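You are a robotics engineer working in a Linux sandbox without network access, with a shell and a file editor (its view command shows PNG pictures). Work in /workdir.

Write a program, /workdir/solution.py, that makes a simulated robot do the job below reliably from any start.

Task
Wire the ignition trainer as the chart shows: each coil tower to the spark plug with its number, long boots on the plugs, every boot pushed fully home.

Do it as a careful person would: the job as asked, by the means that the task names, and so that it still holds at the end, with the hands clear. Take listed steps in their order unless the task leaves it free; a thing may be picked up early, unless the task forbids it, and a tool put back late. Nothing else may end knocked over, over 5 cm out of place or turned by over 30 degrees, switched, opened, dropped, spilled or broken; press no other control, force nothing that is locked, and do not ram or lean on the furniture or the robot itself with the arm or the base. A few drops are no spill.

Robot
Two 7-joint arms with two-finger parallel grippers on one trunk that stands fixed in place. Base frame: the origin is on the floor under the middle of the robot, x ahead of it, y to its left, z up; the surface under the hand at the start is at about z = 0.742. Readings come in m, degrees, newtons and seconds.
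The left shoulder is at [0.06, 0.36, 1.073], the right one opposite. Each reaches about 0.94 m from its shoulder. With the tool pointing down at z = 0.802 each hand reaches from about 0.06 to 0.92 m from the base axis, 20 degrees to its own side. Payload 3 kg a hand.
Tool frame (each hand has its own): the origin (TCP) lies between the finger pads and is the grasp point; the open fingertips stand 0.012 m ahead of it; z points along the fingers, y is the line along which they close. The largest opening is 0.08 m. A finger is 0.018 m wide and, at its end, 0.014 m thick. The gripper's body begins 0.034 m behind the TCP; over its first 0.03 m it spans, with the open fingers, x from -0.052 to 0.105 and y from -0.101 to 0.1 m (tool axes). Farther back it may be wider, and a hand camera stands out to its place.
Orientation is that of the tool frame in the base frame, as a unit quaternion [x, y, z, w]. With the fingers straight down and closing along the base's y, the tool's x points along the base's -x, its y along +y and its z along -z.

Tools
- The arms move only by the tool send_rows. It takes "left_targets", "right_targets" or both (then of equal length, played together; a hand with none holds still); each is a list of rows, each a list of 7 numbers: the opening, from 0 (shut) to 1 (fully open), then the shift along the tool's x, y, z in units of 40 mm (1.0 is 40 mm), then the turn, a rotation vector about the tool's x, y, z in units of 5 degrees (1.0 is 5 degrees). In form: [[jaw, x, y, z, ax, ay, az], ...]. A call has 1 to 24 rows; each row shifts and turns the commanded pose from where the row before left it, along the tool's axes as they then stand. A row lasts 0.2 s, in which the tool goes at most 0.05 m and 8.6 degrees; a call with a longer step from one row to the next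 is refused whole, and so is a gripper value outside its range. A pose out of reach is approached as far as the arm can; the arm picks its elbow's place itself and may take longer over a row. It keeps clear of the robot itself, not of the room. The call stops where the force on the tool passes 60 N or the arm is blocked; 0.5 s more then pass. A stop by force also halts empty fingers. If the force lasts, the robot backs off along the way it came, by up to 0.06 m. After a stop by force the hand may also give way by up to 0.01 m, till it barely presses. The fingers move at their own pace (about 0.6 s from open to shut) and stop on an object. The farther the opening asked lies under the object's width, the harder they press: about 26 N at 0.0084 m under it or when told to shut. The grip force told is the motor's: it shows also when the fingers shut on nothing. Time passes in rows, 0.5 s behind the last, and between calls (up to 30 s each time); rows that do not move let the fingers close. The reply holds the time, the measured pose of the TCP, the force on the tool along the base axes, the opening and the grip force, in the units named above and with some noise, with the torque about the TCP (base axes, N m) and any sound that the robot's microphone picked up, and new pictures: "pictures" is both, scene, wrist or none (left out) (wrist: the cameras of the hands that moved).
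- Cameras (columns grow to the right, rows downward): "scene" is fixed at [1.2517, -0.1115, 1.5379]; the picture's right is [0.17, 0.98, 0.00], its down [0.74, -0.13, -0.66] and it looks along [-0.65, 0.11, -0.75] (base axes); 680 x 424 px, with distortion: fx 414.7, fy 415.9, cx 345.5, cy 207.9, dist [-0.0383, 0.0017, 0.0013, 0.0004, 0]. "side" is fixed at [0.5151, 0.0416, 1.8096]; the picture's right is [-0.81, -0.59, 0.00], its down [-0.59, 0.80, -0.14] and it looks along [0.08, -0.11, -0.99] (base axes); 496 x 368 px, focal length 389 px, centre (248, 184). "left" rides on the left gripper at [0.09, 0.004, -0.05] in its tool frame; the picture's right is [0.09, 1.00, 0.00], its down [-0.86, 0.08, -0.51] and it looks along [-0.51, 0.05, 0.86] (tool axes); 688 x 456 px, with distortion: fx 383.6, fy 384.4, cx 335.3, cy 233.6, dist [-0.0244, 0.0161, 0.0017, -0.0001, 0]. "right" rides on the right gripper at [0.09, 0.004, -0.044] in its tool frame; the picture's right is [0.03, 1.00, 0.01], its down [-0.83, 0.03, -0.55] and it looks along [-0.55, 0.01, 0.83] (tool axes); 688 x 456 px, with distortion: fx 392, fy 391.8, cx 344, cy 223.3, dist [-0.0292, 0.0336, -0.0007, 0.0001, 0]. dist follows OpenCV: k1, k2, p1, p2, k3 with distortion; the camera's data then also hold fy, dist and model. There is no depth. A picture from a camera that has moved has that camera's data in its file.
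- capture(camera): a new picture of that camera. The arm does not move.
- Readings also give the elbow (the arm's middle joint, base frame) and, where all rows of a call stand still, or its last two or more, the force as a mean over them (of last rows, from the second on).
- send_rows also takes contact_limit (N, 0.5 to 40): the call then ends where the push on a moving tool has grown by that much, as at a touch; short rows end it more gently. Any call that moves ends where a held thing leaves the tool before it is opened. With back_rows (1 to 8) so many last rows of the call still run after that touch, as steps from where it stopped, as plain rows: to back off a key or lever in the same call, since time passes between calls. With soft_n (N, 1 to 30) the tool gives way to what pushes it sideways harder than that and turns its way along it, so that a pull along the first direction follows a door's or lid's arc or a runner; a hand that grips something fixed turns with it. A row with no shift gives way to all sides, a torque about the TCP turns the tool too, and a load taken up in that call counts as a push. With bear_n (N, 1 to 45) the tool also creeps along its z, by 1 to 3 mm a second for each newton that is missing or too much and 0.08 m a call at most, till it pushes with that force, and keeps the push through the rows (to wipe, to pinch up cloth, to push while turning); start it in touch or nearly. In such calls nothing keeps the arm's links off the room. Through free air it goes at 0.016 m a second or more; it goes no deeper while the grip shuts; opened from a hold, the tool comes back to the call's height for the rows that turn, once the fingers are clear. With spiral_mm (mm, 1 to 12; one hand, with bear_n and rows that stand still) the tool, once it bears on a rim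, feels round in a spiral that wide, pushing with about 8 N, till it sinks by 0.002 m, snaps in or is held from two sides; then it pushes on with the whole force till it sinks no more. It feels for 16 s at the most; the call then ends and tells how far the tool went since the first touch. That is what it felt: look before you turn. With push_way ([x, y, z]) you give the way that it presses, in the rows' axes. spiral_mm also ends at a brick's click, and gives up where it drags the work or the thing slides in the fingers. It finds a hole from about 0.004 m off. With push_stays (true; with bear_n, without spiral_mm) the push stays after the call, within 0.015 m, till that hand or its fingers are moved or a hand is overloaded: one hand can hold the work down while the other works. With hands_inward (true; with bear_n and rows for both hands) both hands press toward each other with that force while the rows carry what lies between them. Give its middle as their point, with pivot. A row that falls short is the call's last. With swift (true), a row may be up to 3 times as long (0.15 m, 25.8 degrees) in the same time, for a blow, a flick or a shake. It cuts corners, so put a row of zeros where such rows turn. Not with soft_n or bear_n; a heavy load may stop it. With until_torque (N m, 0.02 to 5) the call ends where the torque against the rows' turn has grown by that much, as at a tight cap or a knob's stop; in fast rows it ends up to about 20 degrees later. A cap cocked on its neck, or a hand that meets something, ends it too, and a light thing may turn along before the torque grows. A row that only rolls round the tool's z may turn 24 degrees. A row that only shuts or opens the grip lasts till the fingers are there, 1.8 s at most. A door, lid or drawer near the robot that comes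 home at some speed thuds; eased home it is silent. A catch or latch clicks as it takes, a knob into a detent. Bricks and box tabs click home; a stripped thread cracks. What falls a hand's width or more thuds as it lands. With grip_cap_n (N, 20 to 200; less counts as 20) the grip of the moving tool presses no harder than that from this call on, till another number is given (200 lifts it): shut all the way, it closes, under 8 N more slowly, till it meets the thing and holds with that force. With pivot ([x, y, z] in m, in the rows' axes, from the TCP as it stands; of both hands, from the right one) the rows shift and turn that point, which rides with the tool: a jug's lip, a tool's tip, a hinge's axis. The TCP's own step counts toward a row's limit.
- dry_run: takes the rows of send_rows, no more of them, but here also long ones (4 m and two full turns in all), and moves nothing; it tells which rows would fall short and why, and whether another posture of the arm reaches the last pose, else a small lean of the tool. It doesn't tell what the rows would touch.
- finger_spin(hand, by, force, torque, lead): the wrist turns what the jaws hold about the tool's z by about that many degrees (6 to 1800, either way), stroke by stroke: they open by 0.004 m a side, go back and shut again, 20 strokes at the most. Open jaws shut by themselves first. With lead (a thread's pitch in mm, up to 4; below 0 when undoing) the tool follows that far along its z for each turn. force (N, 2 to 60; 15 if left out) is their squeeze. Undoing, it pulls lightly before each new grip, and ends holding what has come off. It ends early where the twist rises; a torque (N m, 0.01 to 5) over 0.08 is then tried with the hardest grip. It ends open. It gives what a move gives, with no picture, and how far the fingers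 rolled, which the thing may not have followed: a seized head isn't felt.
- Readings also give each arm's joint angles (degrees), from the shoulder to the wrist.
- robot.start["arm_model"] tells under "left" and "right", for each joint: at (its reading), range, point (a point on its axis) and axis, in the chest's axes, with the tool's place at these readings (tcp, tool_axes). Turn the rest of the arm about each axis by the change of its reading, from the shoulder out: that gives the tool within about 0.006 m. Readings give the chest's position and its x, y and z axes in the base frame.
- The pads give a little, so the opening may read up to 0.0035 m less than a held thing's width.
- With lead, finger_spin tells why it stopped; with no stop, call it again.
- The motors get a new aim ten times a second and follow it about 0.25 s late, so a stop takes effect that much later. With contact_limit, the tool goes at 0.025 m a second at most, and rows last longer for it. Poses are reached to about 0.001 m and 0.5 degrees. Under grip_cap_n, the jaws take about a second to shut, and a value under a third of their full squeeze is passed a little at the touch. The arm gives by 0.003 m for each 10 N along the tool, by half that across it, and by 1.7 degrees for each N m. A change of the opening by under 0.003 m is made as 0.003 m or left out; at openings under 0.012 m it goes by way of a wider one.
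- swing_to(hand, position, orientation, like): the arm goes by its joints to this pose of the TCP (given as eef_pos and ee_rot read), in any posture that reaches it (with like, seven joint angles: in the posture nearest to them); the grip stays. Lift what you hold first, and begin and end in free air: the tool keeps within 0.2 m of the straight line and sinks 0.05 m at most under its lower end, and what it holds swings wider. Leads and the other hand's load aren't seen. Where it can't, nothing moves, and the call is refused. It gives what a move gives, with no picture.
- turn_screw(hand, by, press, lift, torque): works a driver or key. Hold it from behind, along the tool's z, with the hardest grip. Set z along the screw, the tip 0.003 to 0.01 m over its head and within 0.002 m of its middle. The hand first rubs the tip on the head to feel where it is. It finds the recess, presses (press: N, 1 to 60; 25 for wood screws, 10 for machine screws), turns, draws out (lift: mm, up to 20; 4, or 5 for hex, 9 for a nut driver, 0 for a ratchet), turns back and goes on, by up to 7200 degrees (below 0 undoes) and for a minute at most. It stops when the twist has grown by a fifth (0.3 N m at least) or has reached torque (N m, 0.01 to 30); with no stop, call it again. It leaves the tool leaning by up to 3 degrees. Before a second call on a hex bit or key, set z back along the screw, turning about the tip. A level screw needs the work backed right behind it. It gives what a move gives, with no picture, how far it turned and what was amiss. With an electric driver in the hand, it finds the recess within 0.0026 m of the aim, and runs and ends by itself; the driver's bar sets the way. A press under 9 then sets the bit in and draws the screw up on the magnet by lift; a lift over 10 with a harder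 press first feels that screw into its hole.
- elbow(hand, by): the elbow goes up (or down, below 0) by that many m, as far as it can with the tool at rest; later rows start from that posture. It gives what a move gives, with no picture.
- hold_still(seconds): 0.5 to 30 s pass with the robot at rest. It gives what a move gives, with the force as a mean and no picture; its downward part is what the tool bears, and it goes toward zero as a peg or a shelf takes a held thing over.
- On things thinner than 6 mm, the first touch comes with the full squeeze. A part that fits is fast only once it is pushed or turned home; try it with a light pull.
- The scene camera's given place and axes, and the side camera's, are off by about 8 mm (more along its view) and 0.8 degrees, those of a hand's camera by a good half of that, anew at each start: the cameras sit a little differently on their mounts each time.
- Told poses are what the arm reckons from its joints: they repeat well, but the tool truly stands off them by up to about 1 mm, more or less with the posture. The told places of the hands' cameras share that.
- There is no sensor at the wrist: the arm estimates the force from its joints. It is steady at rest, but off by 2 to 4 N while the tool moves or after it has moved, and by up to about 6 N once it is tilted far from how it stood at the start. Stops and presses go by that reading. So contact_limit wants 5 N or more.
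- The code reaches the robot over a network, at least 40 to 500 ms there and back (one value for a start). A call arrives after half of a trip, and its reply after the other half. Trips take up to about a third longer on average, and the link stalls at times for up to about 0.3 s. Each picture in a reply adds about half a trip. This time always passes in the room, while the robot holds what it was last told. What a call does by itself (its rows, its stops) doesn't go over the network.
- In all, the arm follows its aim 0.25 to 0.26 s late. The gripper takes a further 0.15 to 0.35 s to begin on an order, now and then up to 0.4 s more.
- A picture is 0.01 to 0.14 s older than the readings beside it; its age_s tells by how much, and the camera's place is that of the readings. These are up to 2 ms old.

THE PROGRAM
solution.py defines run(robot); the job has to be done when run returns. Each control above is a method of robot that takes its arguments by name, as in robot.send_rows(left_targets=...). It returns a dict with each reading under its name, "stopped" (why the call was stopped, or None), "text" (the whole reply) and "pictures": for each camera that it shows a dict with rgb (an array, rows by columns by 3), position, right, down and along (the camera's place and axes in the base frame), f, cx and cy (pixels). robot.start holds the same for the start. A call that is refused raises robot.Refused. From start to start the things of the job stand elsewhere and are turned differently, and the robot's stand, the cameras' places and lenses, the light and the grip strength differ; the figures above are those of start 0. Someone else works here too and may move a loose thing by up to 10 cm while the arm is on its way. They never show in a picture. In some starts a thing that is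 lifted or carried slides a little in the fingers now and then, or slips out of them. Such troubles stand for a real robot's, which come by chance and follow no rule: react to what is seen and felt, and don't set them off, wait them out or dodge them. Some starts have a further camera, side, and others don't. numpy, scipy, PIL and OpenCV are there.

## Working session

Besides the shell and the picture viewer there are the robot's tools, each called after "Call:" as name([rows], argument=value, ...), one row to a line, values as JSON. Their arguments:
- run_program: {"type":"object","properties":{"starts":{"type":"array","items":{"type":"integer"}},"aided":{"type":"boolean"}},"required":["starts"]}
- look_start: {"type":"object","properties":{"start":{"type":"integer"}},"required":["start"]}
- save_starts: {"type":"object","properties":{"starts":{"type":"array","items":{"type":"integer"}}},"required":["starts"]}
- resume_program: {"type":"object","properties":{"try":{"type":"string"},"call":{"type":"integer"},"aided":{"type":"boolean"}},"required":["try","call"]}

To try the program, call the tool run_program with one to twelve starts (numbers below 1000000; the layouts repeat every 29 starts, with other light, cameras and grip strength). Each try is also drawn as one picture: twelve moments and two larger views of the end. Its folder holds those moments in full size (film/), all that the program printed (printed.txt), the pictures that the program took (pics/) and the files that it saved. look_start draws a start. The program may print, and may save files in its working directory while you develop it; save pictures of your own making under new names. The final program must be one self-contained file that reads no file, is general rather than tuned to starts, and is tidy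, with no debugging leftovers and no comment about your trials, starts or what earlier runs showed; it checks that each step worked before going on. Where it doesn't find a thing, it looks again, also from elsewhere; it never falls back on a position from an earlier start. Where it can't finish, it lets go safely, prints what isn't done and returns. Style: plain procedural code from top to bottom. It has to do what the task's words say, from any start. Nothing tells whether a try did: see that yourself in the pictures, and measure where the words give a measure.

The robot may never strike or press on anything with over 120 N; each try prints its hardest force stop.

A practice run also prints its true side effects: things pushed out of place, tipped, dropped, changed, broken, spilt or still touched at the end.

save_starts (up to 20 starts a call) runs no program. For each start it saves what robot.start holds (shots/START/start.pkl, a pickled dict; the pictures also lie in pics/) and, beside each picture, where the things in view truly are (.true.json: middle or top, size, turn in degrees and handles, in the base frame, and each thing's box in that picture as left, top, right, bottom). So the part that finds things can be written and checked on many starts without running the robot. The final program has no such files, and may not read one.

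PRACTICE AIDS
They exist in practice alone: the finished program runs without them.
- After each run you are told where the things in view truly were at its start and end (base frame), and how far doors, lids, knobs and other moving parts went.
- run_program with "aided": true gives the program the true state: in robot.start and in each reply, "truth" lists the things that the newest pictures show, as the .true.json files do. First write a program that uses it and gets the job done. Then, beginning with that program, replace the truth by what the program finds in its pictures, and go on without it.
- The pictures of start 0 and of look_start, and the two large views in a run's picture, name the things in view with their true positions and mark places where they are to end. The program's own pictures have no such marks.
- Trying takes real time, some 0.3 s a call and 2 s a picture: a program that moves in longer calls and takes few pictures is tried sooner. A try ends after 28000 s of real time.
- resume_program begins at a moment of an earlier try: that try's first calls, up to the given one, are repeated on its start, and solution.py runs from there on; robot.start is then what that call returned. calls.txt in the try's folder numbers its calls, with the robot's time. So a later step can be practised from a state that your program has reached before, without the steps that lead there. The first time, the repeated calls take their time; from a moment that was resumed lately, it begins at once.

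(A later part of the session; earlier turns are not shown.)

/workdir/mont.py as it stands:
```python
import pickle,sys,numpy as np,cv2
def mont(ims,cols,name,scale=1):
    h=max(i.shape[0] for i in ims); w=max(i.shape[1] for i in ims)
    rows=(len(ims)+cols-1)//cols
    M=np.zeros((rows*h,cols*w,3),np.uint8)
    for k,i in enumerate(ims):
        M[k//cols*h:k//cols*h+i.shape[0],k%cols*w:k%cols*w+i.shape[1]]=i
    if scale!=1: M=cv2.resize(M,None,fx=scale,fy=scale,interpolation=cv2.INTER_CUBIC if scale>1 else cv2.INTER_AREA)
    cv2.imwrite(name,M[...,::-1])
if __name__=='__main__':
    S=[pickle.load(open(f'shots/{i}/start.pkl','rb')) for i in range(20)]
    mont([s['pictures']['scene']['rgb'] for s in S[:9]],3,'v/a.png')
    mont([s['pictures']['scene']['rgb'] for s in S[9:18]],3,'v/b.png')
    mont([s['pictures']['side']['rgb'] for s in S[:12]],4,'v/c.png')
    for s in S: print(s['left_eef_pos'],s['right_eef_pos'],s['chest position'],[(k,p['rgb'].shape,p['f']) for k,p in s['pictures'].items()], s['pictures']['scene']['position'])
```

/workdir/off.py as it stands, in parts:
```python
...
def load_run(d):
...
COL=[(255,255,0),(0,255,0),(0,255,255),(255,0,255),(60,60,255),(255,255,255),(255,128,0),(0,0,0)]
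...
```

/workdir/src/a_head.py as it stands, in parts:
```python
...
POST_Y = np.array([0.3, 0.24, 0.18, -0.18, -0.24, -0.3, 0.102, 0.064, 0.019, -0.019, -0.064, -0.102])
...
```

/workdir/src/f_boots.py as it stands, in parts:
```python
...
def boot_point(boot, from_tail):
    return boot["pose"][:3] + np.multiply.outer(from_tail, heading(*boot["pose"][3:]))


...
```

```bash
cd /workdir && cat src/d_trainer.py src/e_digits.py src/dbg.py src/z_dbg.py build.sh pl.sh lg.sh story.py pics.py y7.py off.py exp.sh ed.py; ls runs
```

```text
# ---------------------------------------------------------------- finding the trainer

def square_edges(view, grid, cell, band):
    """How much brighter it is inside than outside each of the four sides of a label at each grid point."""
    light = np.sqrt(sample(view["rgb"].mean(2), project(view, grid)))
    half = round(LABEL_SIDE / 2 / cell)
    sides = []
    for axis in (0, 1):
        slope = ndimage.gaussian_filter1d(light, band / cell, axis, order=1) * band / cell
        slope = ndimage.uniform_filter1d(slope, 2 * half - 1, 1 - axis)
        sides += [np.roll(slope, half, axis), -np.roll(slope, -half, axis)]
    return np.array(sides)


def find_coil(view, middle, half_x, half_y, yaws):
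    """The row of six tower labels in a view, as a frame [x, y, z, yaw] within the view's, or None."""
    best, found, cell = 0.35, None, 0.002
    for yaw, z in itertools.product(yaws, np.arange(-0.03, 0.031, 0.01)):
        turn = about_z(yaw)
        grid = level_grid([0, 0, z + LABELS[6, 2]], half_x, half_y, cell) @ turn.T + middle
        squares = cv2.GaussianBlur(np.maximum(square_edges(view, grid, cell, 0.002).min(0), 0), (0, 0), 0.7)
        row = np.array([np.roll(squares, -round(y / cell), 1) for y in POST_Y[TOWERS]])
        score = np.prod(row, 0) ** (1 / 6)
        if score.max() > best:
            best = score.max()
            found = np.r_[grid.reshape(-1, 3)[score.argmax()] - turn @ (LABELS[6] * [1, 0, 1]), yaw]
    log(None, 'coil', round(best, 2), found)  #DBG
    return found


def label_pixels(view, posts, within):
    """The pixel of the middle of each of these posts' labels that shows near its expected place."""
    pixels, cell = {}, 0.00025
    for post in posts:
        grid = level_grid(LABELS[post], within + 0.016, within + 0.016, cell)
        margin = round(0.016 / cell)
        sides = square_edges(view, grid, cell, 0.0007)[:, margin:-margin, margin:-margin]
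        score = np.prod(np.maximum(sides, 0), 0) ** 0.25
        i, j = np.unravel_index(score.argmax(), score.shape)
        if score.max() > 0.12 and 0 < min(i, j) and max(i, j) < len(score) - 1:
            pixels[post] = project(view, grid[i + margin, j + margin])
    return pixels


def fit_to_labels(job, pictures, marks):
    """Fit the trainer's frame and the errors of both camera mounts; gives the median miss in pixels."""
    def misses(x):
        errors = {"left": x[4:10], "right": x[10:]}
        found = [project(placed(picture, x[:4], errors), LABELS[list(mark)]) - list(mark.values())
                 for picture, mark in zip(pictures, marks) if mark]
        return np.r_[np.concatenate(found).ravel(), x[4:] * np.tile([30, 30, 30, 0.7, 0.7, 0.7], 2)]

    start = np.r_[job["frame"], job["errors"]["left"], job["errors"]["right"]]
    fit = least_squares(misses, start, loss="soft_l1", f_scale=0.5, x_scale="jac")
    job["frame"], job["errors"] = fit.x[:4], {"left": fit.x[4:10], "right": fit.x[10:]}
    log(job, 'fit', [len(m) for m in marks], np.percentile(np.abs(fit.fun), [50, 90, 99]), fit.x)  #DBG
    return np.median(np.abs(fit.fun))


def calibrate(job, pictures):
    """Refine the trainer's frame and the camera mounts: first by the tower labels, then by all."""
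    marks = []
    for picture in pictures:
        coil = find_coil(placed(picture, job["frame"], job["errors"]), [0.05, 0, 0], 0.07, 0.17, [-2, 0, 2])
        marks.append({})
        if coil is not None:
            frame = job["frame"] + np.r_[about_z(job["frame"][3]) @ coil[:3], coil[3]]
            marks[-1] = label_pixels(placed(picture, frame, job["errors"]), TOWERS, 0.005)
    if any(sum(len(m) > 3 for p, m in zip(pictures, marks) if p["hand"] == hand) < 3 for hand in SIDES):
        return False
    miss = fit_to_labels(job, pictures, marks)
    for within in (0.004, 0.002):
        marks = [label_pixels(placed(p, job["frame"], job["errors"]), range(12), within) for p in pictures]
        miss = fit_to_labels(job, pictures, marks)
    for hand in SIDES:
        places, axes = zip(*(picture["mount"] for picture in pictures if picture["hand"] == hand))
        told = np.mean(places, 0), Rotation.from_matrix(axes).mean().as_matrix()
        job["mount"][hand] = corrected(told, job["errors"][hand])
    return miss < 0.8


def find_trainer(job):
    """Look out for the trainer from several places, and calibrate on it from all round."""
    for x, y, yaw, pitch in [(0.42, 0, 0, 0), (0.45, 0, 0, 15), (0.42, 0.15, 15, 5), (0.42, -0.15, -15, 5),
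                             (0.42, 0, 0, -20)]:
        job["frame"] = np.array([0, 0, ROUGH_TABLE_Z, 0])
        job["errors"] = {hand: np.zeros(6) for hand in SIDES}
        move_both(job, {hand: [x, y + 0.15 * side, 0.38, yaw - 10 * side, pitch, 0] for hand, side in SIDES.items()})
        pictures = [take_picture(job, hand) for hand in SIDES]
        job["mount"] = {picture["hand"]: picture["mount"] for picture in pictures}
        job["focal"] = {picture["hand"]: picture["focal"][0] for picture in pictures}
        views = (placed(picture, job["frame"], job["errors"]) for picture in pictures)
        coils = (find_coil(view, [0.7, y, 0], 0.35, 0.45, range(-45, 46, 3)) for view in views)
        coil = next((coil for coil in coils if coil is not None), None)
        if coil is None:
            continue
        job["frame"] = job["frame"] + coil
        for hand, side in SIDES.items():
            move_both(job, {each: lookout(job, each, *REST) for each in SIDES if each != hand})
            for turn, lean in [(-50, 0), (0, 22), (45, 0), (0, -22)]:
                distance = job["focal"][hand] / 1500
                move(job, hand, aimed(job, hand, [0.02, 0.07 * side, 0.078], distance, turn * side, lean))
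                pictures.append(take_picture(job, hand))
        if calibrate(job, pictures):
            return [placed(picture, job["frame"], job["errors"]) for picture in pictures]
    return None


def label_digit(view, post):
    """How well a post's label fits each of the digits 1 to 6 in a view."""
    grid = level_grid(LABELS[post], 0.0095, 0.0095, 0.00025)[::-1, ::-1]
    light = sample(view["rgb"].mean(2), project(view, grid))
    ink = light < np.percentile(light, [3, 90]).mean()
    rows, columns = np.flatnonzero(ink.sum(1) > 3), np.flatnonzero(ink.sum(0) > 3)
    if len(rows) < 20 or len(columns) < 10:
        return np.zeros(6)
    shape = cv2.resize(-light[rows[0]:rows[-1] + 1, columns[0]:columns[-1] + 1], (5, 7), interpolation=cv2.INTER_AREA)
    patterns = np.array([[mark == "#" for mark in "".join(DIGITS.split()[k::6])] for k in range(6)])
    return np.corrcoef(shape.ravel(), patterns)[0, 1:]


def read_numbers(views):
    """The number of each of the twelve posts, or None if the labels can't be read."""
    fits = [[np.zeros(6)] for _ in POST_Y]
    for view in views:
        for post in label_pixels(view, range(12), 0.002):
            fits[post].append(label_digit(view, post))
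    fits = np.array([np.max(each, 0) for each in fits])
    digits = np.concatenate([linear_sum_assignment(-fits[posts])[1] for posts in (PLUGS, TOWERS)])
    log(None, 'digits', digits + 1, fits[range(12), digits].round(2), (fits[range(12), digits] - np.sort(fits, 1)[:, -2]).round(2))  #DBG
    clear = fits[range(12), digits] > 0.6
    return digits + 1 if min(clear[PLUGS].sum(), clear[TOWERS].sum()) >= 5 else None


import pickle, time, copy, traceback
np.set_printoptions(precision=4, suppress=True, linewidth=200)
KEPT = []
EVENTS = []
LINES = []
def log(job, *a):
    LINES.append('[%.0f p%d] ' % (job['reply']['time'] if job and 'reply' in job else -1, len(KEPT)) + ' '.join(map(str, a)))
def mm(p):
    return '(' + ' '.join(['%.1f' % (1000 * v) for v in p[:3]] + ['%.0f' % v for v in p[3:]]) + ')'
def note(job, rows, options):
    r = job['reply']
    if r['stopped'] or r.get('heard') or options:
        for h in rows:
            log(job, '   ', h, mm(pose_of(job, h)), 'F', np.round(np.array(r[h + '_force']) @ about_z(job['frame'][3])), 'gap', r[h + '_finger_gap'], {k: v for k, v in options.items() if k != 'push_way'}, r['stopped'] or '', 'HEARD ' + str(r['heard']) if r.get('heard') else '')
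def describe(leads):
    return ' | '.join('%s g%.0f m%.0f' % (' '.join('P%d' % b['post'] if b['post'] is not None else '%.0f,%.0f:%.1f' % (*(100 * b['pose'][:2]), b['score']) for b in l['boots']), l['gain'], l['margin']) for l in leads)
def keep(job, picture):
    picture['id'] = len(KEPT)
    KEPT.append(dict(picture, rgb=cv2.imencode('.jpg', picture['rgb'].astype(np.uint8), [cv2.IMWRITE_JPEG_QUALITY, 97, cv2.IMWRITE_JPEG_SAMPLING_FACTOR, cv2.IMWRITE_JPEG_SAMPLING_FACTOR_444])[1], reply={k: v for k, v in job['reply'].items() if k not in ('pictures', 'text', 'arm_model')}))
def event(job, kind, **k):
    EVENTS.append(dict(kind=kind, job=copy.deepcopy({a: b for a, b in job.items() if a not in ('robot', 'reply', 'views')}), time=job['reply']['time'], **copy.deepcopy(k)))
def dump():
    pickle.dump((KEPT, EVENTS), open('kept.pkl', 'wb'))
    open('log.txt', 'w').write('\n'.join(LINES) + '\n')
_run = run
def run(robot):
    try:
        _run(robot)
    finally:
        dump()
#!/bin/bash
cd /workdir/src
if [ "$1" = final ]; then cat a_head.py [b-t]_*.py | grep -v '#DBG' > ../solution.py
else cat a_head.py dbg.py [b-t]_*.py z_dbg.py > ../solution.py; fi
python -m py_compile ../solution.py && wc -l ../solution.py
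#!/bin/bash
# one line per plan
python - "$@" <<'P'
import sys,re
for d in sys.argv[1:]:
    print('==',d); out=[]
    for l in open(f'/workdir/runs/{d}/log.txt'):
        m=re.match(r'\[(\d+) p(\d+)\] PLAN (\w)\w+ (\w)\w+ (.*?) post (\w+) cost (\S+) \((.*?)\) -> \((.*?)\)',l)
        if m:
            f=lambda s:(lambda v:'%.0f,%.0f,%.0f/%s,%s'%(float(v[0])/10,float(v[1])/10,float(v[2])/10,v[3],v[4]))(s.split())
            out.append('%d t%s %s%s %s c%s %s>%s'%(len(out),m[1],m[3].upper(),m[4],m[5].replace('cable ','k').replace('boot',''),m[7],f(m[8]),f(m[9]) if m[6]=='None' else 'P'+m[6]))
        elif out:
            if 'FAILED' in l: out[-1]+=' FAIL'
            if 'snap' in l and 'HEARD' in l: out[-1]+=' snap'
            if 'thud' in l: out[-1]+=' thud'
            if 'changed by as much' in l: out[-1]+=' T'+re.search(r"limit': (\d+)",l)[1]
            if 'passed its limit' in l: out[-1]+=' HIT'+re.search(r'limit at (\d+)',l)[1]
            elif 'stopped' in l and 'changed by' not in l and 'sank' not in l: out[-1]+=' ['+l.split('hand): ')[-1][:28]+']'
    print(*out,sep='\n')
P
#!/bin/bash
# condensed log
grep -v 'contact_limit.: [0-9]*}  *$' /workdir/runs/$1/log.txt | grep -v -E '\] (coil|fit|digits|cable again)|^ ' | sed -E "s/stopped in row [0-9]+ \((left|right) hand\): //; s/; the commanded pose[^H]*//; s/it sank and bears again, or is held from two sides/SANK /; s/the force on the tool changed by as much as was asked/TOUCH /; s/'//g; s/  +/ /g; s/(0\.[0-9]{5})[0-9]+/\1/g"
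"""story.py run [first [last]] : top-view sketch of each survey with the plan"""
from off import *
d=sys.argv[1]; K,E=load_run(d)
S=[(e,E[i+1] if i+1<len(E) and E[i+1]['kind']=='plan' else None) for i,e in enumerate(E) if e['kind']=='survey']
a=int(sys.argv[2]) if len(sys.argv)>2 else 0; b=int(sys.argv[3]) if len(sys.argv)>3 else len(S)
ims=[]; c=.003
px=lambda p:(np.stack([(.8-p[...,1])/c,(.09-p[...,0])/c],-1)*8).astype(np.int32)
for n,(e,p) in list(enumerate(S))[a:b]:
    im=np.full((int(.55/c),int(1.6/c),3),90,np.uint8); im[-1]=0; im[:,-1]=0
    for y in POST_Y: cv2.polylines(im,[px(np.array([[0,y],[.04,y]]))],False,(200,200,200),2,cv2.LINE_AA,3)
    cv2.polylines(im,[px(np.array([[e['job'].get('edge',-.345),-1],[e['job'].get('edge',-.345),1]]))],False,(40,40,40),1,cv2.LINE_AA,3)
    for l,col in zip(e['leads'],COL):
        done=all(x['post'] is not None for x in l['boots'])
        cv2.polylines(im,[px(l['cable'])],False,(200,40,40) if done else col,1,cv2.LINE_AA,3)
        for x in l['boots']: cv2.polylines(im,[px(boot_point(x,np.array([0.004,x['kind']['length']-.004])))],False,(0,0,0) if x['kind'] is LONG else (190,190,215),4 if x['score']>.45 else 1,cv2.LINE_AA,3)
    t='%d t%.0f p%d v%d'%(n,e['time'],e['ids'][0],len(e['ids']))
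    if p:
        p=p['plan']; cv2.arrowedLine(im,*px(np.array([p['pose'],p['goal']])).tolist(),(255,160,0) if p['hand']=='left' else (120,200,255),1,cv2.LINE_AA,3,.08); t+=' %s %s'%(p['hand'][0],p['post'])
    cv2.putText(im,t,(3,13),0,.45,(255,255,255),1,cv2.LINE_AA); ims.append(im)
mont(ims,3,'v/a.png')
"""pics.py run cols scale id id ... (suffix d: draw leads)"""
from off import *
d=sys.argv[1]; K,E=load_run(d); ims=[]
for a in sys.argv[4:]:
    i=int(a.rstrip('d')); e=[e for e in E if i in e.get('ids',[])]
    v=views_of(K,E[0],[i])[0]
    ims.append(draw(v,e[0]['leads'] if e and a.endswith('d') else []))
mont(ims,int(sys.argv[2]),'v/a.png',float(sys.argv[3]))
from off import *
from multiprocessing import Pool
N=[1,3,5,2,4,6,1,4,5,2,3,6]
def one(a):
    d,n=a
    K,E=load_run(d); e=[e for e in E if 'ids' in e][n]; job=e['job']; job.setdefault('seated',set()); job.setdefault('lying',{}); job.setdefault('laid',[]); job.update(failed=[],partner=[next(k for k in range(12) if k!=p and N[k]==N[p]) for p in range(12)]); job['seated']=set(job['seated'])
    V=[with_maps(job,v) for v in views_of(K,e)]; t1=time.time()
    leads=find_leads(job,V); t0=time.time()
    P=make_plans(job,leads); plan=P[0]; t2=time.time(); up,down=way_for(job,plan,plan['pose'])
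    return f"{d} {n} {describe(leads)}\n   {t0-t1:.1f}s {t2-t0:.1f}s {time.time()-t2:.1f}s {len(P)} {plan['hand']} {plan['boot']['kind']['length']} {'piece' in plan} {plan['post']} {plan['cost']:.1f} {mm(plan['pose'])} {mm(down[-1])}"
if __name__=='__main__':
    A=[(d,-1) for d in RUNS] if len(sys.argv)<2 else [(a.split(':')[0],int(n)) for a in sys.argv[1:] for n in a.split(':')[1].split(',')]
    with Pool(2) as P: print(*P.map(one,A,1),sep='\n')
"""offline helpers"""
import pickle,glob,os,sys,time
import numpy as np
from mont import mont
def build(*names):
    g={}
    for n in names:
        exec(compile(open(f'/workdir/src/{n}.py').read(),f'/workdir/src/{n}.py','exec'),g)
    return g
ALL=['a_head','dbg']+sorted(os.path.basename(f)[:-3] for f in glob.glob('/workdir/src/[b-s]_*.py'))
G=build(*ALL)
globals().update({k:v for k,v in G.items() if not k.startswith('__')})
def load_run(d):
    K,E=pickle.load(open(f'/workdir/runs/{d}/kept.pkl','rb'))
    for k in K:
        if k['rgb'].ndim<3: k['rgb']=cv2.imdecode(k['rgb'],1)
    def fix(b): b['kind']=LONG if b['kind']['length']>.05 else SHORT
    for e in E:
        for l in e.get('leads',[]):
            for b in l['boots']: fix(b)
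    return K,E
def views_of(K,e,ids=None):
    j=e['job']
    return [placed(dict(K[i],rgb=K[i]['rgb'].astype(np.float32)),j['frame'],j['errors']) for i in (ids if ids is not None else e['ids'])]
RUNS=['007_start17','007_start0']+[f'008_start{i}' for i in (1,2,4,5,6,7,8,19)]
import cv2
COL=[(255,255,0),(0,255,0),(0,255,255),(255,0,255),(60,60,255),(255,255,255),(255,128,0),(0,0,0)]
def draw(v,leads,boots=()):
    im=np.clip(v['rgb']*150/np.median(v['rgb']),0,255).astype(np.uint8).copy()
    for l,c in zip(leads,COL):
        cv2.polylines(im,[(project(v,l['cable'])*8).astype(np.int32)],False,c,1,cv2.LINE_AA,3)
        for b in l['boots']:
            cv2.polylines(im,[(project(v,boot_point(b,np.array([0,b['kind']['length']])))*8).astype(np.int32)],False,c,2,cv2.LINE_AA,3)
    for b in boots:
        cv2.polylines(im,[(project(v,boot_point(b,np.array([0,b['kind']['length']])))*8).astype(np.int32)],False,(0,0,0),1,cv2.LINE_AA,3)
    return im
def desc(leads):
    return ' '.join('%.0f/%.0f/%.0f/z%.0f'%(l['gain'],l['margin'],1000*np.linalg.norm(np.diff(l['cable'],axis=0),axis=1).sum(),1000*l['cable'][:,2].max()) for l in leads)
#!/bin/bash
cd /workdir; ./build.sh; (echo -n "KEYS="; cat keys.txt; cat $1) >> solution.py; python -m py_compile solution.py; date
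def sub(f,a,b):
    s=open('/workdir/src/'+f).read(); assert s.count(a)==1,(f,a,s.count(a)); open('/workdir/src/'+f,'w').write(s.replace(a,b))
def cut(f,a,b,new):
    s=open('/workdir/src/'+f).read(); i=s.index(a); j=s.index(b,i) if b else len(s); open('/workdir/src/'+f,'w').write(s[:i]+new+s[j:])
002_start4
003_start4
004_start4
005_start4
006_start4
007_start0
007_start17
008_start1
008_start19
008_start2
008_start4
008_start5
008_start6
008_start7
008_start8
009_start19
009_start6
010_start12
010_start19
010_start4
010_start6
010_start8
010_start9
011_start0
011_start1
011_start17
011_start19
011_start2
011_start4
011_start6
011_start8
```

```bash
cd /workdir && cat rod.py; for s in 0 1 2 4; do echo == $s; ./pl.sh 011_start$s 2>/dev/null | cut -c1-170; done
```

```text
"""my own toy model of a lead, for designing carry paths"""
import numpy as np, mujoco
from scipy.spatial.transform import Rotation as R
N=16; L=.433
def rest(hand):
    # long boot's tail at the origin pointing +x; hand=+1: short boot on the +y side
    t=np.linspace(0,np.pi,40); r=.028; x0=-.163
    p=np.r_[[[0,0],[-.08,0],[-.14,-.004]],np.c_[x0-r*np.sin(t),.024-r*np.cos(t)],[[-.08,.052],[.02,.048]]]
    s=np.r_[0,np.cumsum(np.linalg.norm(np.diff(p,axis=0),axis=1))]
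    q=np.c_[[np.interp(np.linspace(0,s[-1],N+1),s,p[:,i]) for i in (0,1)]].T
    q*=L/np.linalg.norm(np.diff(q,axis=0),axis=1).sum()
    return np.c_[q[:,0],hand*q[:,1],0*q[:,0]]
def f(v): return ' '.join('%.6g'%x for x in v)
class Sim:
    def __init__(s,leads,EI=.003,lam=.06,ml=.02,ms=.009,mu=.7,edge=-.34,dt=.001):
        b='';eq='';mc=''
        for n,(hand,x,y,yaw,*z) in enumerate(leads):
            p=rest(hand); k=EI/(L/N)
            b+=f'<body name="L{n}" pos="{x} {y} {z[0] if z else .0096}" euler="0 0 {yaw}"><freejoint/><geom type="capsule" fromto=".012 0 0 .05 0 0" size=".0085" mass="{ml}"/>'
            for i in range(N):
                b+=f'<body name="c{n}_{i}" pos="{f(p[i]-p[max(i-1,0)])}"><joint type="ball" stiffness="{k}" damping="{k*.03}" armature="1e-6"/><geom type="capsule" fromto="0 0 0 {f(p[i+1]-p[i])}" size=".0035" mass="{lam*L/N}"/>'
            b+=f'<body name="S{n}" pos="{f(p[N]-p[N-1])}"><joint type="ball" stiffness="{k}" damping="{k*.03}" armature="1e-6"/><geom type="capsule" fromto=".014 0 0 .029 0 0" size=".0095" mass="{ms}"/></body>'+'</body>'*(N+1)
            for e in 'LS':
                mc+=f'<body name="m{e}{n}" mocap="true"/>'; eq+=f'<weld body1="m{e}{n}" body2="{e}{n}" relpose="0 0 0 1 0 0 0" active="false" solref=".003 1" solimp=".999 .9999 .001"/>'
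        xml=f'''<mujoco><option timestep="{dt}" integrator="implicitfast" cone="elliptic" impratio="10"/><default><geom friction="{mu} .005 .0001" solref=".004 1"/></default><worldbody>
        <geom type="box" pos="{edge+.5} 0 -.02" size=".5 1 .02"/><geom type="box" pos=".075 0 .04" size=".04 .335 .04"/>'''+''.join(f'<geom type="capsule" fromto=".024 {y} .0525 .04 {y} .0525" size=".004"/>' for y in (.3,.24,.18,-.18,-.24,-.3))+f'{b}{mc}</worldbody><equality>{eq}</equality></mujoco>'
        s.m=mujoco.MjModel.from_xml_string(xml); s.d=mujoco.MjData(s.m); mujoco.mj_forward(s.m,s.d); s.n=len(leads); s.pose={}; s.film=[]
    def wait(s,t): mujoco.mj_step(s.m,s.d,int(t/s.m.opt.timestep))
    def line(s,n):
        d=s.d; A=d.body(f'L{n}'); B=d.body(f'S{n}')
        return np.array([A.xpos+.058*A.xmat[::3]]+[d.body(f'c{n}_{i}').xpos for i in range(N)]+[B.xpos,B.xpos+.038*B.xmat[::3]])
    def boot(s,n,e):
        b=s.d.body('LS'[e]+str(n)); a=b.xmat[::3]
        return np.r_[b.xpos+.027*a,np.degrees(np.arctan2(a[1],a[0])),np.degrees(np.arcsin(a[2])),0]
    @staticmethod
    def rot(p): return R.from_euler('ZYX',[p[3],-p[4],p[5]],degrees=True)
    def grab(s,n,e,mid=0):
        p=s.boot(n,e); p[3]=(p[3]-mid+180)%360-180+mid; s.k=2*n+e; s.p=p
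        s.rel=s.rot(p).inv()*R.from_matrix(s.d.body('LS'[e]+str(n)).xmat.reshape(3,3)); s.put(p); s.d.eq_active[s.k]=1; return p
    def put(s,p):
        r=s.rot(p); s.d.mocap_pos[s.k]=p[:3]-.027*r.as_matrix()[:,0]; s.d.mocap_quat[s.k]=np.roll((r*s.rel).as_quat(),1); s.p=np.array(p,float)
    def go(s,*poses,v=.2):
        for q in poses:
            q=np.r_[q,[0]*(6-len(q))]; p=s.p.copy(); T=max(np.linalg.norm(q[:3]-p[:3])/v,np.abs(q[3:]-p[3:]).sum()/40,.02); n=int(T/.01)
            for i in range(n):
                s.put(p+(q-p)*(i+1)/n); s.wait(.01)
                if i%30==0: s.film.append([s.line(k) for k in range(s.n)])
    def free(s): s.d.eq_active[s.k]=0
import cv2
def sketch(states,title='',sc=450,film=()):
    im=np.full((int(.62*sc),int(1.25*sc),3),255,np.uint8)
    P=lambda p:(np.c_[.78-np.asarray(p)[:,1],.16-np.asarray(p)[:,0]]*sc).astype(np.int32)
    cv2.polylines(im,[P([[-.34,1],[-.34,-1]])],False,(0,0,0),1); cv2.polylines(im,[P([[.03,.335],[.03,-.335],[.11,-.335],[.11,.335]])],True,(0,0,200),1)
    for y in (.3,.24,.18,-.18,-.24,-.3,.102,.064,.019,-.019,-.064,-.102): cv2.polylines(im,[P([[0,y],[.03,y]])],False,(0,0,200),2)
    for y in (.4,.5,.6,.7):
        for x in (0,-.1,-.2,-.3): cv2.circle(im,tuple(map(int,P([[x,y]])[0])),1,(0,0,0),-1)
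    for fr in film:
        for l in fr:
            for q in P(l[l[:,2]<.016]): cv2.circle(im,tuple(map(int,q)),1,(255,200,120),-1)
    for st,c in zip(states,[(190,190,190),(0,160,0),(220,0,0),(200,0,200)]):
        for l in st:
            cv2.polylines(im,[P(l)],False,c,2,cv2.LINE_AA); cv2.polylines(im,[P(l[:2])],False,(0,0,0) if c[0]!=190 else c,6); cv2.polylines(im,[P(l[-2:])],False,c,7)
    cv2.putText(im,title,(5,14),0,.45,(0,0,0),1); im[-1]=0; im[:,-1]=0
    return im
def sheet(ims,cols=3):
    from PIL import Image
    ims=list(ims)
    while len(ims)%cols: ims.append(ims[0]*0+255)
    Image.fromarray(np.vstack([np.hstack(ims[k:k+cols]) for k in range(0,len(ims),cols)])).save('/workdir/v/a.png')
== 0
== 011_start0
0 t81 Ll  c3.7 -10,24,2/235,8>P0 snap
1 t180 Ls  c-14.2 -13,50,2/33,19>P6 snap
2 t260 Ll  c3.3 -27,20,2/256,8>P2 snap HIT74
3 t356 Ls  c-12.6 -13,38,2/66,14>P8 snap
4 t435 Rl  c6.8 -24,-8,1/153,0>P3 snap
5 t532 Rs  c-14.6 -13,-36,2/297,6>P9 snap
6 t605 Rl  c5.3 -25,-24,1/93,-0>P5 snap
7 t694 Rs  c-14.8 -13,-51,2/302,5>P11 snap
8 t796 Rl k147 c13.7 -6,-39,1/105,0>-12,-39,1/-62,0
9 t882 Rl k147 c8.0 -9,-38,1/98,0>-12,-45,1/110,0
10 t986 Rl  c8.1 -9,-63,1/296,0>-10,-60,2/300,0
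11 t1090 Rs k21 c8.1 -4,-57,1/-80,0>-5,-56,1/77,0 T12
12 t1176 Rl k49 c7.9 -5,-60,1/82,0>-5,-64,1/83,0 T12
13 t1260 Rl k63 c7.7 -6,-66,1/79,0>-8,-69,1/92,0 T12
14 t1367 Rl k119 c8.4 -10,-74,1/59,0>-9,-74,1/56,0 FAIL
15 t1437 Rs  c7.9 -6,-64,2/-6,-3>-10,-54,2/100,8 FAIL
16 t1508 Rs k119 c8.4 -13,-67,6/65,0>-14,-66,1/71,0 FAIL
17 t1567 Rs k133 c8.5 -14,-68,6/57,0>-15,-67,1/56,0 FAIL
18 t1624 Rs k77 c8.8 -12,-63,5/57,0>-14,-64,1/104,0 FAIL
19 t1681 Rs k49 c8.9 -10,-61,5/58,0>-13,-65,1/35,0 FAIL
== 1
== 011_start1
0 t81 Ll  c2.0 -10,29,2/238,0>P0 snap
1 t183 Ls  c-15.0 -12,50,1/64,-1>P6 snap
2 t271 Rs k21 c8.3 -24,25,1/81,0>-11,-47,1/260,0 T12
3 t364 Rl k105 c7.5 -10,-56,1/114,0>-8,-58,1/109,0
4 t452 Rl k105 c7.5 -8,-58,1/110,0>-12,-55,1/87,0
5 t538 Rl k91 c7.6 -12,-53,1/79,0>-16,-60,1/-3,0
6 t626 Rs k161 c7.8 -0,-40,1/92,0>-17,-50,1/38,0
7 t713 Rs  c7.3 -6,-59,9/5,0>-4,-54,2/40,0 FAIL
8 t746 Rl k133 c7.8 -19,-51,1/30,0>-11,-35,1/-54,0
9 t828 Rl  c6.2 -5,-49,1/268,1>P5 snap
10 t924 Rs  c-15.0 -3,-45,1/284,1>P11 snap
11 t1028 Ll k35 c11.0 -25,-27,1/250,0>-17,42,1/77,0
12 t1145 Ls k91 c7.6 -13,45,1/-109,0>-13,47,1/39,0
13 t1235 Ll k63 c7.4 -9,45,1/68,0>-8,49,1/70,0
14 t1323 Ll k49 c7.4 -7,50,1/57,0>-8,54,1/-57,0
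15 t1439 Ll k105 c7.6 -10,59,1/-73,0>-10,59,1/-72,0
16 t1550 Ls k91 c7.5 -6,57,1/-80,0>-5,59,1/-102,0
17 t1639 Ll k77 c7.4 -8,59,1/-71,0>-8,64,1/-96,0
18 t1726 Ll k91 c7.5 -9,65,1/-102,0>-11,68,1/-106,0
19 t1813 Ll k77 c7.6 -7,67,2/-80,0>-11,70,1/-90,0
== 2
== 011_start2
0 t88 Rl  c-0.4 -27,12,1/53,-0>P3 snap
1 t194 Rs  c-13.2 -9,-36,2/320,8>P9 snap
2 t279 Ll  c2.5 -27,25,2/255,8>P2 snap
3 t384 Ls k21 c-10.8 -16,36,2/47,0>-12,38,1/40,0
4 t456 Ls  c-11.9 -9,40,2/60,2>-25,45,2/100,0
5 t534 Ls k77 c-10.3 -22,31,1/81,0>-23,7,1/-115,0
6 t615 Rs  c-13.7 -24,6,2/235,9>P8 snap
7 t704 Ll  c1.9 -11,22,2/301,8>P0 snap
8 t806 Ls  c-14.0 -15,52,2/73,17>P6 snap
9 t894 Rl  c2.4 -18,-18,2/162,8>P4 snap
10 t1004 Rs  c-12.0 -15,-48,1/291,-0>-10,-45,2/300,0
11 t1079 Rs  c-12.0 -10,-45,1/305,1>-25,0,2/460,0
12 t1170 Rs k63 c-10.6 -14,-15,4/86,0>-23,-9,1/94,0 HIT94 HIT94 HIT90 HIT90
13 t1247 Rs k161 c-7.8 -19,-15,2/83,0>-22,-17,1/138,0 FAIL thud thud
14 t1301 Rs k21 c-9.8 -39,-19,1/57,0>-12,-38,1/114,0 FAIL
15 t1361 Rs k35 c-9.7 -37,-17,1/-153,-15>-13,-37,2/-74,-15 FAIL
16 t1433 Rs k21 c-8.2 -24,-45,2/101,15>-14,-49,2/-80,15 FAIL
17 t1513 Ls k21 c-10.5 -15,12,11/270,0>-21,-4,1/239,0 T15 T10 FAIL T15 T15 T15 T15 T15
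18 t1600 Rs k21 c-8.2 -25,-39,2/-61,15>-20,-43,2/-85,15
19 t1676 Rs k21 c-6.8 -14,-46,1/5,0>-21,-4,1/60,0 T8
== 4
== 011_start4
0 t68 Rl  c1.6 -28,5,1/117,-1>P5 snap
1 t156 Rs  c-14.7 -14,-50,2/301,3>P11 snap
2 t225 Ll  c6.0 -16,2,1/245,-0>P2 snap
3 t337 Ls  c-10.6 -16,37,2/68,1>P8 T8 snap
4 t434 Ll  c5.6 -24,24,2/230,15>P1 snap
5 t545 Ls  c-14.9 -15,46,1/70,3>P10 snap T40
6 t647 Rl  c1.7 -15,-34,2/51,-7>P3 snap
7 t751 Rs k231 c-1.9 -9,-27,5/125,-15>-18,-12,2/183,-15 T15 T10 FAIL
8 t820 Rs k189 c-5.7 -6,-30,7/-14,0>-23,-13,1/34,0 FAIL
9 t879 Rs k77 c-4.3 -8,-29,5/-32,0>-23,-7,1/74,0 T15 T10 FAIL
10 t941 Rs  c-14.9 -12,-42,2/291,3>P9 snap
11 t1036 Rl k133 c3.4 -17,-42,1/121,0>-18,-43,1/-66,0
12 t1140 Rl k49 c3.2 -17,-49,1/-89,0>-17,-49,1/85,0 T12
13 t1239 Rl k91 c3.4 -16,-53,4/91,0>-16,-54,1/-2,0 T12
14 t1376 Ll k217 c5.7 2,38,1/303,0>-12,57,1/318,0 T8 FAIL
15 t1474 Ll k147 c6.2 -3,36,1/-82,15>-13,42,2/82,15
16 t1576 Ll k63 c3.2 -11,51,1/90,0>-11,51,1/-97,0 thud thud
17 t1677 Ll k49 c3.2 -11,49,1/-99,0>-8,45,1/61,0 T12
```

```bash
cd /workdir && for s in 6 8 17 19; do ./pl.sh 011_start$s 2>/dev/null | cut -c1-170; done; python story.py 011_start0 0 12
```

```text
== 011_start6
0 t77 Ll  c3.0 -17,-5,1/308,-0>P2 snap
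1 t196 Ls k21 c-11.5 -13,44,3/272,0>-21,40,1/276,0
2 t260 Ls  c-11.0 -19,43,2/108,2>P8 snap
3 t349 Rs  c4.8 -17,-16,1/87,-0>-19,-51,2/100,0
4 t433 Rl  c0.1 -14,-24,1/95,0>P3 snap
5 t526 Rs  c-15.0 -14,-39,1/289,1>P9 snap
6 t607 Rl  c0.6 -26,-54,2/109,9>P4 snap
7 t697 Rs  c-15.0 -14,-45,1/289,1>P7 snap
8 t784 Ll k63 c3.3 -29,3,1/243,0>-20,60,1/68,0
9 t870 Ll k21 c8.1 -24,58,1/-133,0>-18,65,1/-100,0 T12
10 t957 Ll k77 c8.3 -20,70,2/-85,0>-20,70,1/-95,0 T12
11 t1041 Ll k119 c8.3 -18,74,3/-108,0>-17,74,1/-107,0 FAIL
12 t1089 Ll k147 c8.5 -18,76,2/-121,0>-19,77,1/-99,0 FAIL
13 t1134 Ll k21 c8.2 -21,64,4/-101,0>-12,64,1/-59,0 FAIL
14 t1171 Ll k91 c3.3 -17,70,4/48,0>-15,71,1/79,0 FAIL
15 t1215 Ls k147 c8.5 -15,72,2/41,0>-16,74,1/72,0 FAIL
16 t1259 Ll k105 c9.0 -19,72,4/-109,0>-15,73,1/-89,0 FAIL
17 t1306 Ls k175 c8.5 -13,75,1/-109,0>-14,74,1/-38,0 FAIL
18 t1352 Rl  c8.7 -25,30,1/224,-3>P5 snap
19 t1452 Rs k63 c-10.6 -13,-36,3/89,0>-8,-40,1/113,0 T12
== 011_start8
0 t72 Ll  c3.4 -18,-2,1/209,-1>P2 snap
1 t185 Ls  c-14.0 -13,35,2/47,11>P8 snap
2 t256 Rs  c3.5 -27,2,2/90,0>-22,-3,2/100,0
3 t356 Ll  c4.6 -27,21,1/280,-1>P0 snap
4 t460 Ls  c-14.8 -10,50,2/50,4>P6 snap
5 t536 Ll k217 c4.7 3,41,1/299,0>-7,62,1/311,0
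6 t613 Ll  c0.9 -8,42,1/256,-1>P1 snap
7 t698 Ls  c-11.8 -16,42,2/60,6>-13,42,2/60,0
8 t754 Ls  c-11.8 -13,42,2/54,5>-25,6,2/-60,0
9 t844 Ls k91 c-9.4 -12,32,2/-8,0>-23,30,1/187,0 thud thud
10 t923 Ls k35 c-10.1 -13,30,1/-40,0>-16,37,1/57,0 thud thud
11 t1002 Ls k21 c-10.6 -13,30,1/-35,0>-28,12,1/-23,0
12 t1063 Rs  c-11.8 -15,30,2/314,7>P10 snap
13 t1138 Rs  c4.8 -22,-3,2/96,1>-22,-3,2/100,0
14 t1217 Rs  c4.8 -22,-3,2/99,1>-22,3,2/100,0
15 t1297 Rs  c4.8 -22,3,1/97,-0>-7,-45,2/60,0
16 t1377 Rs  c4.9 -6,-45,2/48,-3>-4,-51,2/60,0 T12
17 t1456 Rs  c4.8 -4,-53,2/62,-1>-4,-57,2/0,8
18 t1536 Rs  c4.8 -4,-57,2/-2,1>-10,-57,2/80,0
19 t1614 Rs  c4.8 -10,-57,1/98,-1>-16,-60,2/80,0
== 011_start17
0 t73 Rs k35 c3.8 -13,-21,1/91,0>-8,-39,1/-80,0 T12
1 t154 Rl  c2.2 -25,10,1/97,1>P3 snap
2 t261 Rs  c-9.4 -16,-43,1/283,-2>P9 snap
3 t359 Rl k77 c4.4 -5,-34,1/56,0>-9,-38,1/77,0 T8
4 t439 Rs k203 c6.2 -18,-41,1/72,0>-18,-79,1/63,0 T8
5 t517 Rl  c6.5 -13,-46,1/244,3>P5 snap
6 t606 Rs  c-15.0 -18,-46,1/253,-0>P11 FAIL
7 t644 Rs  c-12.5 -18,-46,1/252,-1>P11 snap
8 t717 Ll k203 c8.3 -8,24,1/3,0>-15,39,1/195,0
9 t799 Ll k203 c8.0 3,37,5/343,0>-4,67,1/350,0 FAIL
10 t859 Ll k147 c6.5 -11,31,2/-129,0>-16,50,1/38,0
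11 t961 Ls  c8.2 -16,35,2/58,-2>-19,60,2/-80,8
12 t1060 Ll  c2.8 -26,27,2/204,15>P0 snap
13 t1171 Ls  c-14.9 -16,54,1/73,-2>P6 snap
14 t1265 Ll k35 c3.2 -6,54,4/32,0>-7,55,1/50,0
15 t1359 Ll  c0.5 -25,64,2/249,7>P2 snap
16 t1470 Ls k91 c-10.0 -11,18,9/8,0>-23,8,1/-88,0 thud thud
17 t1524 Ls  c-12.8 -11,-0,2/303,-8>P8 snap
18 t1606 Ll  c5.1 -4,61,2/71,-0>P1 snap
19 t1694 Ls k35 c-11.2 -13,38,2/284,0>-13,40,1/230,0
== 011_start19
0 t63 Ll  c5.5 -27,27,1/253,0>P0 snap
1 t172 Ls  c-14.9 -16,52,2/73,1>P6 T40 T40
2 t261 Rl  c5.8 -13,-18,1/82,1>P5 snap
3 t347 Rs  c-14.9 -14,-52,2/289,4>P11 T40 snap T40
4 t435 Rl  c5.3 -24,-19,1/80,-0>P3 snap
5 t543 Rs  c-15.0 -15,-41,1/289,0>P9 snap
6 t614 Rl  c5.1 -21,4,2/84,2>P4 snap
7 t727 Rs k49 c-6.1 -16,-37,1/-34,0>-24,-44,1/-63,0
8 t798 Rs  c-14.8 -13,-40,2/289,6>P7 snap
9 t895 Ll k147 c6.1 -3,35,1/-78,15>-13,42,2/81,15
10 t996 Ll k119 c8.4 -13,45,1/71,0>-15,46,1/70,0
11 t1092 Ls k161 c8.5 -6,45,1/272,0>-18,45,1/215,0
12 t1191 Ls k105 c4.1 -17,43,5/-136,0>-22,63,1/-359,0 FAIL
13 t1245 Ls k35 c1.7 -26,43,1/1,-15>-21,65,2/-123,-15 FAIL
14 t1293 Ll  c5.2 -4,53,1/22,5>P1 snap
15 t1395 Ls  c-13.8 -11,38,2/86,0>P10 T10 FAIL thud thud
16 t1482 Ls  c-12.7 -9,6,2/307,12>P10 T8 T10 FAIL thud thud
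17 t1562 Ls k161 c-7.8 -19,23,1/-55,15>-22,29,2/54,15
18 t1637 Ls  c-13.2 -12,8,2/303,7>P10 T10 FAIL thud thud
19 t1715 Ls k77 c-8.2 -14,16,2/-15,15>-23,10,2/-76,15
```

View /workdir/v/a.png

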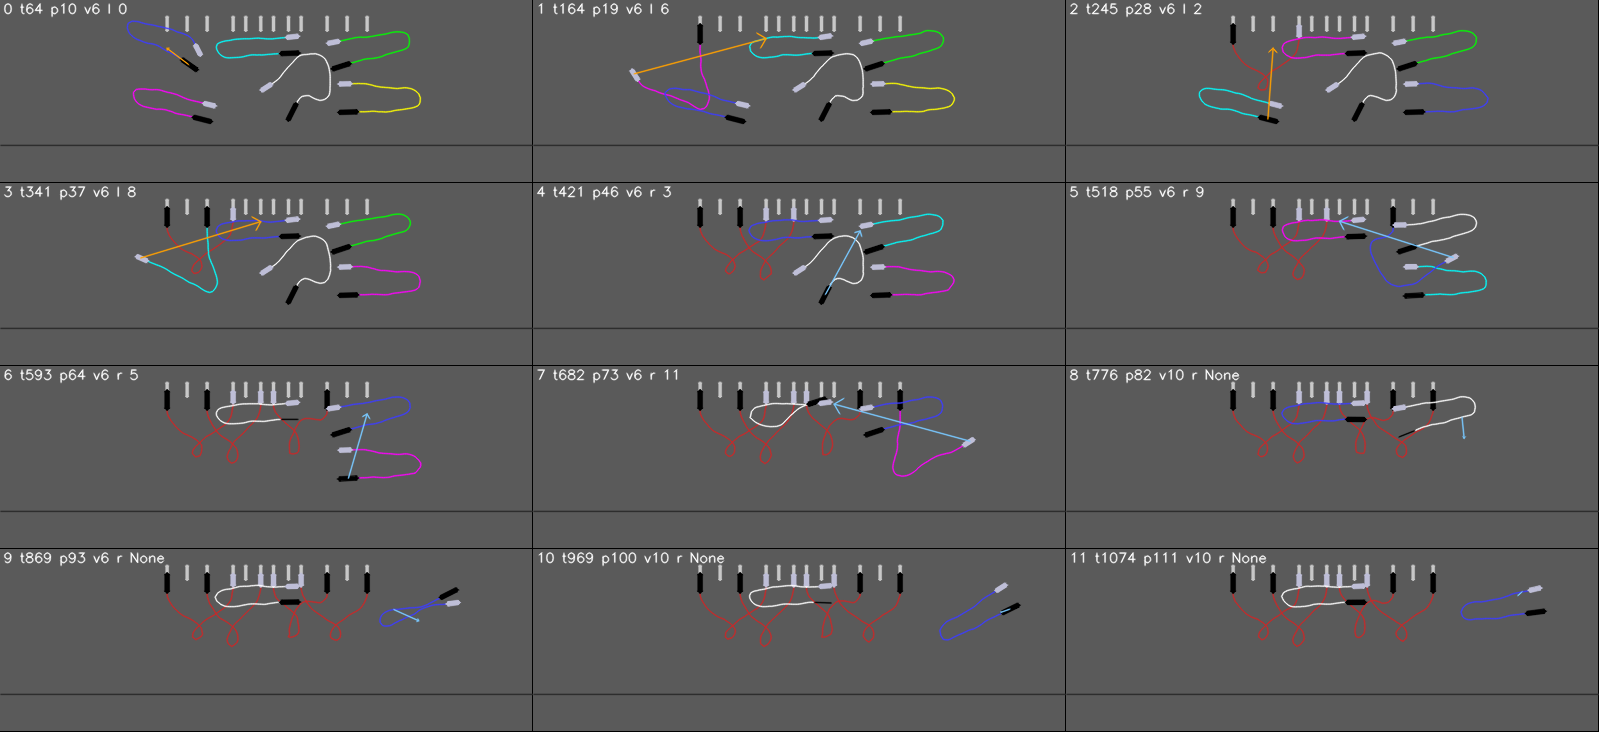

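```bash
cd /workdir && cat > sk.py <<'E'
"""top-view sketch helper"""
from off import *
def sketch(leads,t='',c=.003,half=.8,plan=None,marks=()):
    px=lambda p:(np.stack([(half-p[...,1])/c,(.09-p[...,0])/c],-1)*8).astype(np.int32)
    im=np.full((int(.47/c),int(2*half/c),3),90,np.uint8); im[-1]=0; im[:,-1]=0
    for y in POST_Y: cv2.polylines(im,[px(np.array([[0,y],[.04,y]]))],False,(200,200,200),2,cv2.LINE_AA,3)
    for x in (-.1,-.2,-.3): cv2.polylines(im,[px(np.array([[x,-1],[x,1]]))],False,(75,75,75),1,cv2.LINE_AA,3)
    for l,col in zip(leads,COL):
        done=all(x['post'] is not None for x in l['boots'])
        cv2.polylines(im,[px(l['cable'])],False,(200,40,40) if done else col,1,cv2.LINE_AA,3)
        for x in l['boots']: cv2.polylines(im,[px(boot_point(x,np.array([0.004,x['kind']['length']-.004])))],False,(0,0,0) if x['kind']['length']>.05 else (190,190,215),round(.013/c) if x['score']>.45 else 1,cv2.LINE_AA,3)
    if plan: cv2.arrowedLine(im,*px(np.array([plan['pose'],plan['goal']])).tolist(),(255,160,0) if plan['hand']=='left' else (120,200,255),1,cv2.LINE_AA,3,.08)
    for m in marks: cv2.polylines(im,[px(np.array(m))],False,(255,255,255),1,cv2.LINE_AA,3)
    cv2.putText(im,t,(3,13),0,.45,(255,255,255),1,cv2.LINE_AA)
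    return im
if __name__=='__main__':
    ims=[]
    for d in sys.argv[1:]:
        K,E=load_run(d); S=[e for e in E if 'leads' in e]
        if S: ims.append(sketch(S[0]['leads'],d,.002,.52))
    mont(ims,3,'v/a.png')
E
python sk.py 011_start{0,1,2,4,6,8,17,19} 010_start9 010_start12 008_start5 008_start7; ls shots shots/3 shots/3/pics
```

```text
shots:
0
1
10
11
12
13
14
15
16
17
18
19
2
3
4
5
6
7
8
9

shots/3:
pics
start.pkl

shots/3/pics:
000_left.json
000_left.png
000_left.true.json
000_right.json
000_right.png
000_right.true.json
000_scene.json
000_scene.png
000_scene.true.json
000_side.json
000_side.png
000_side.true.json
```

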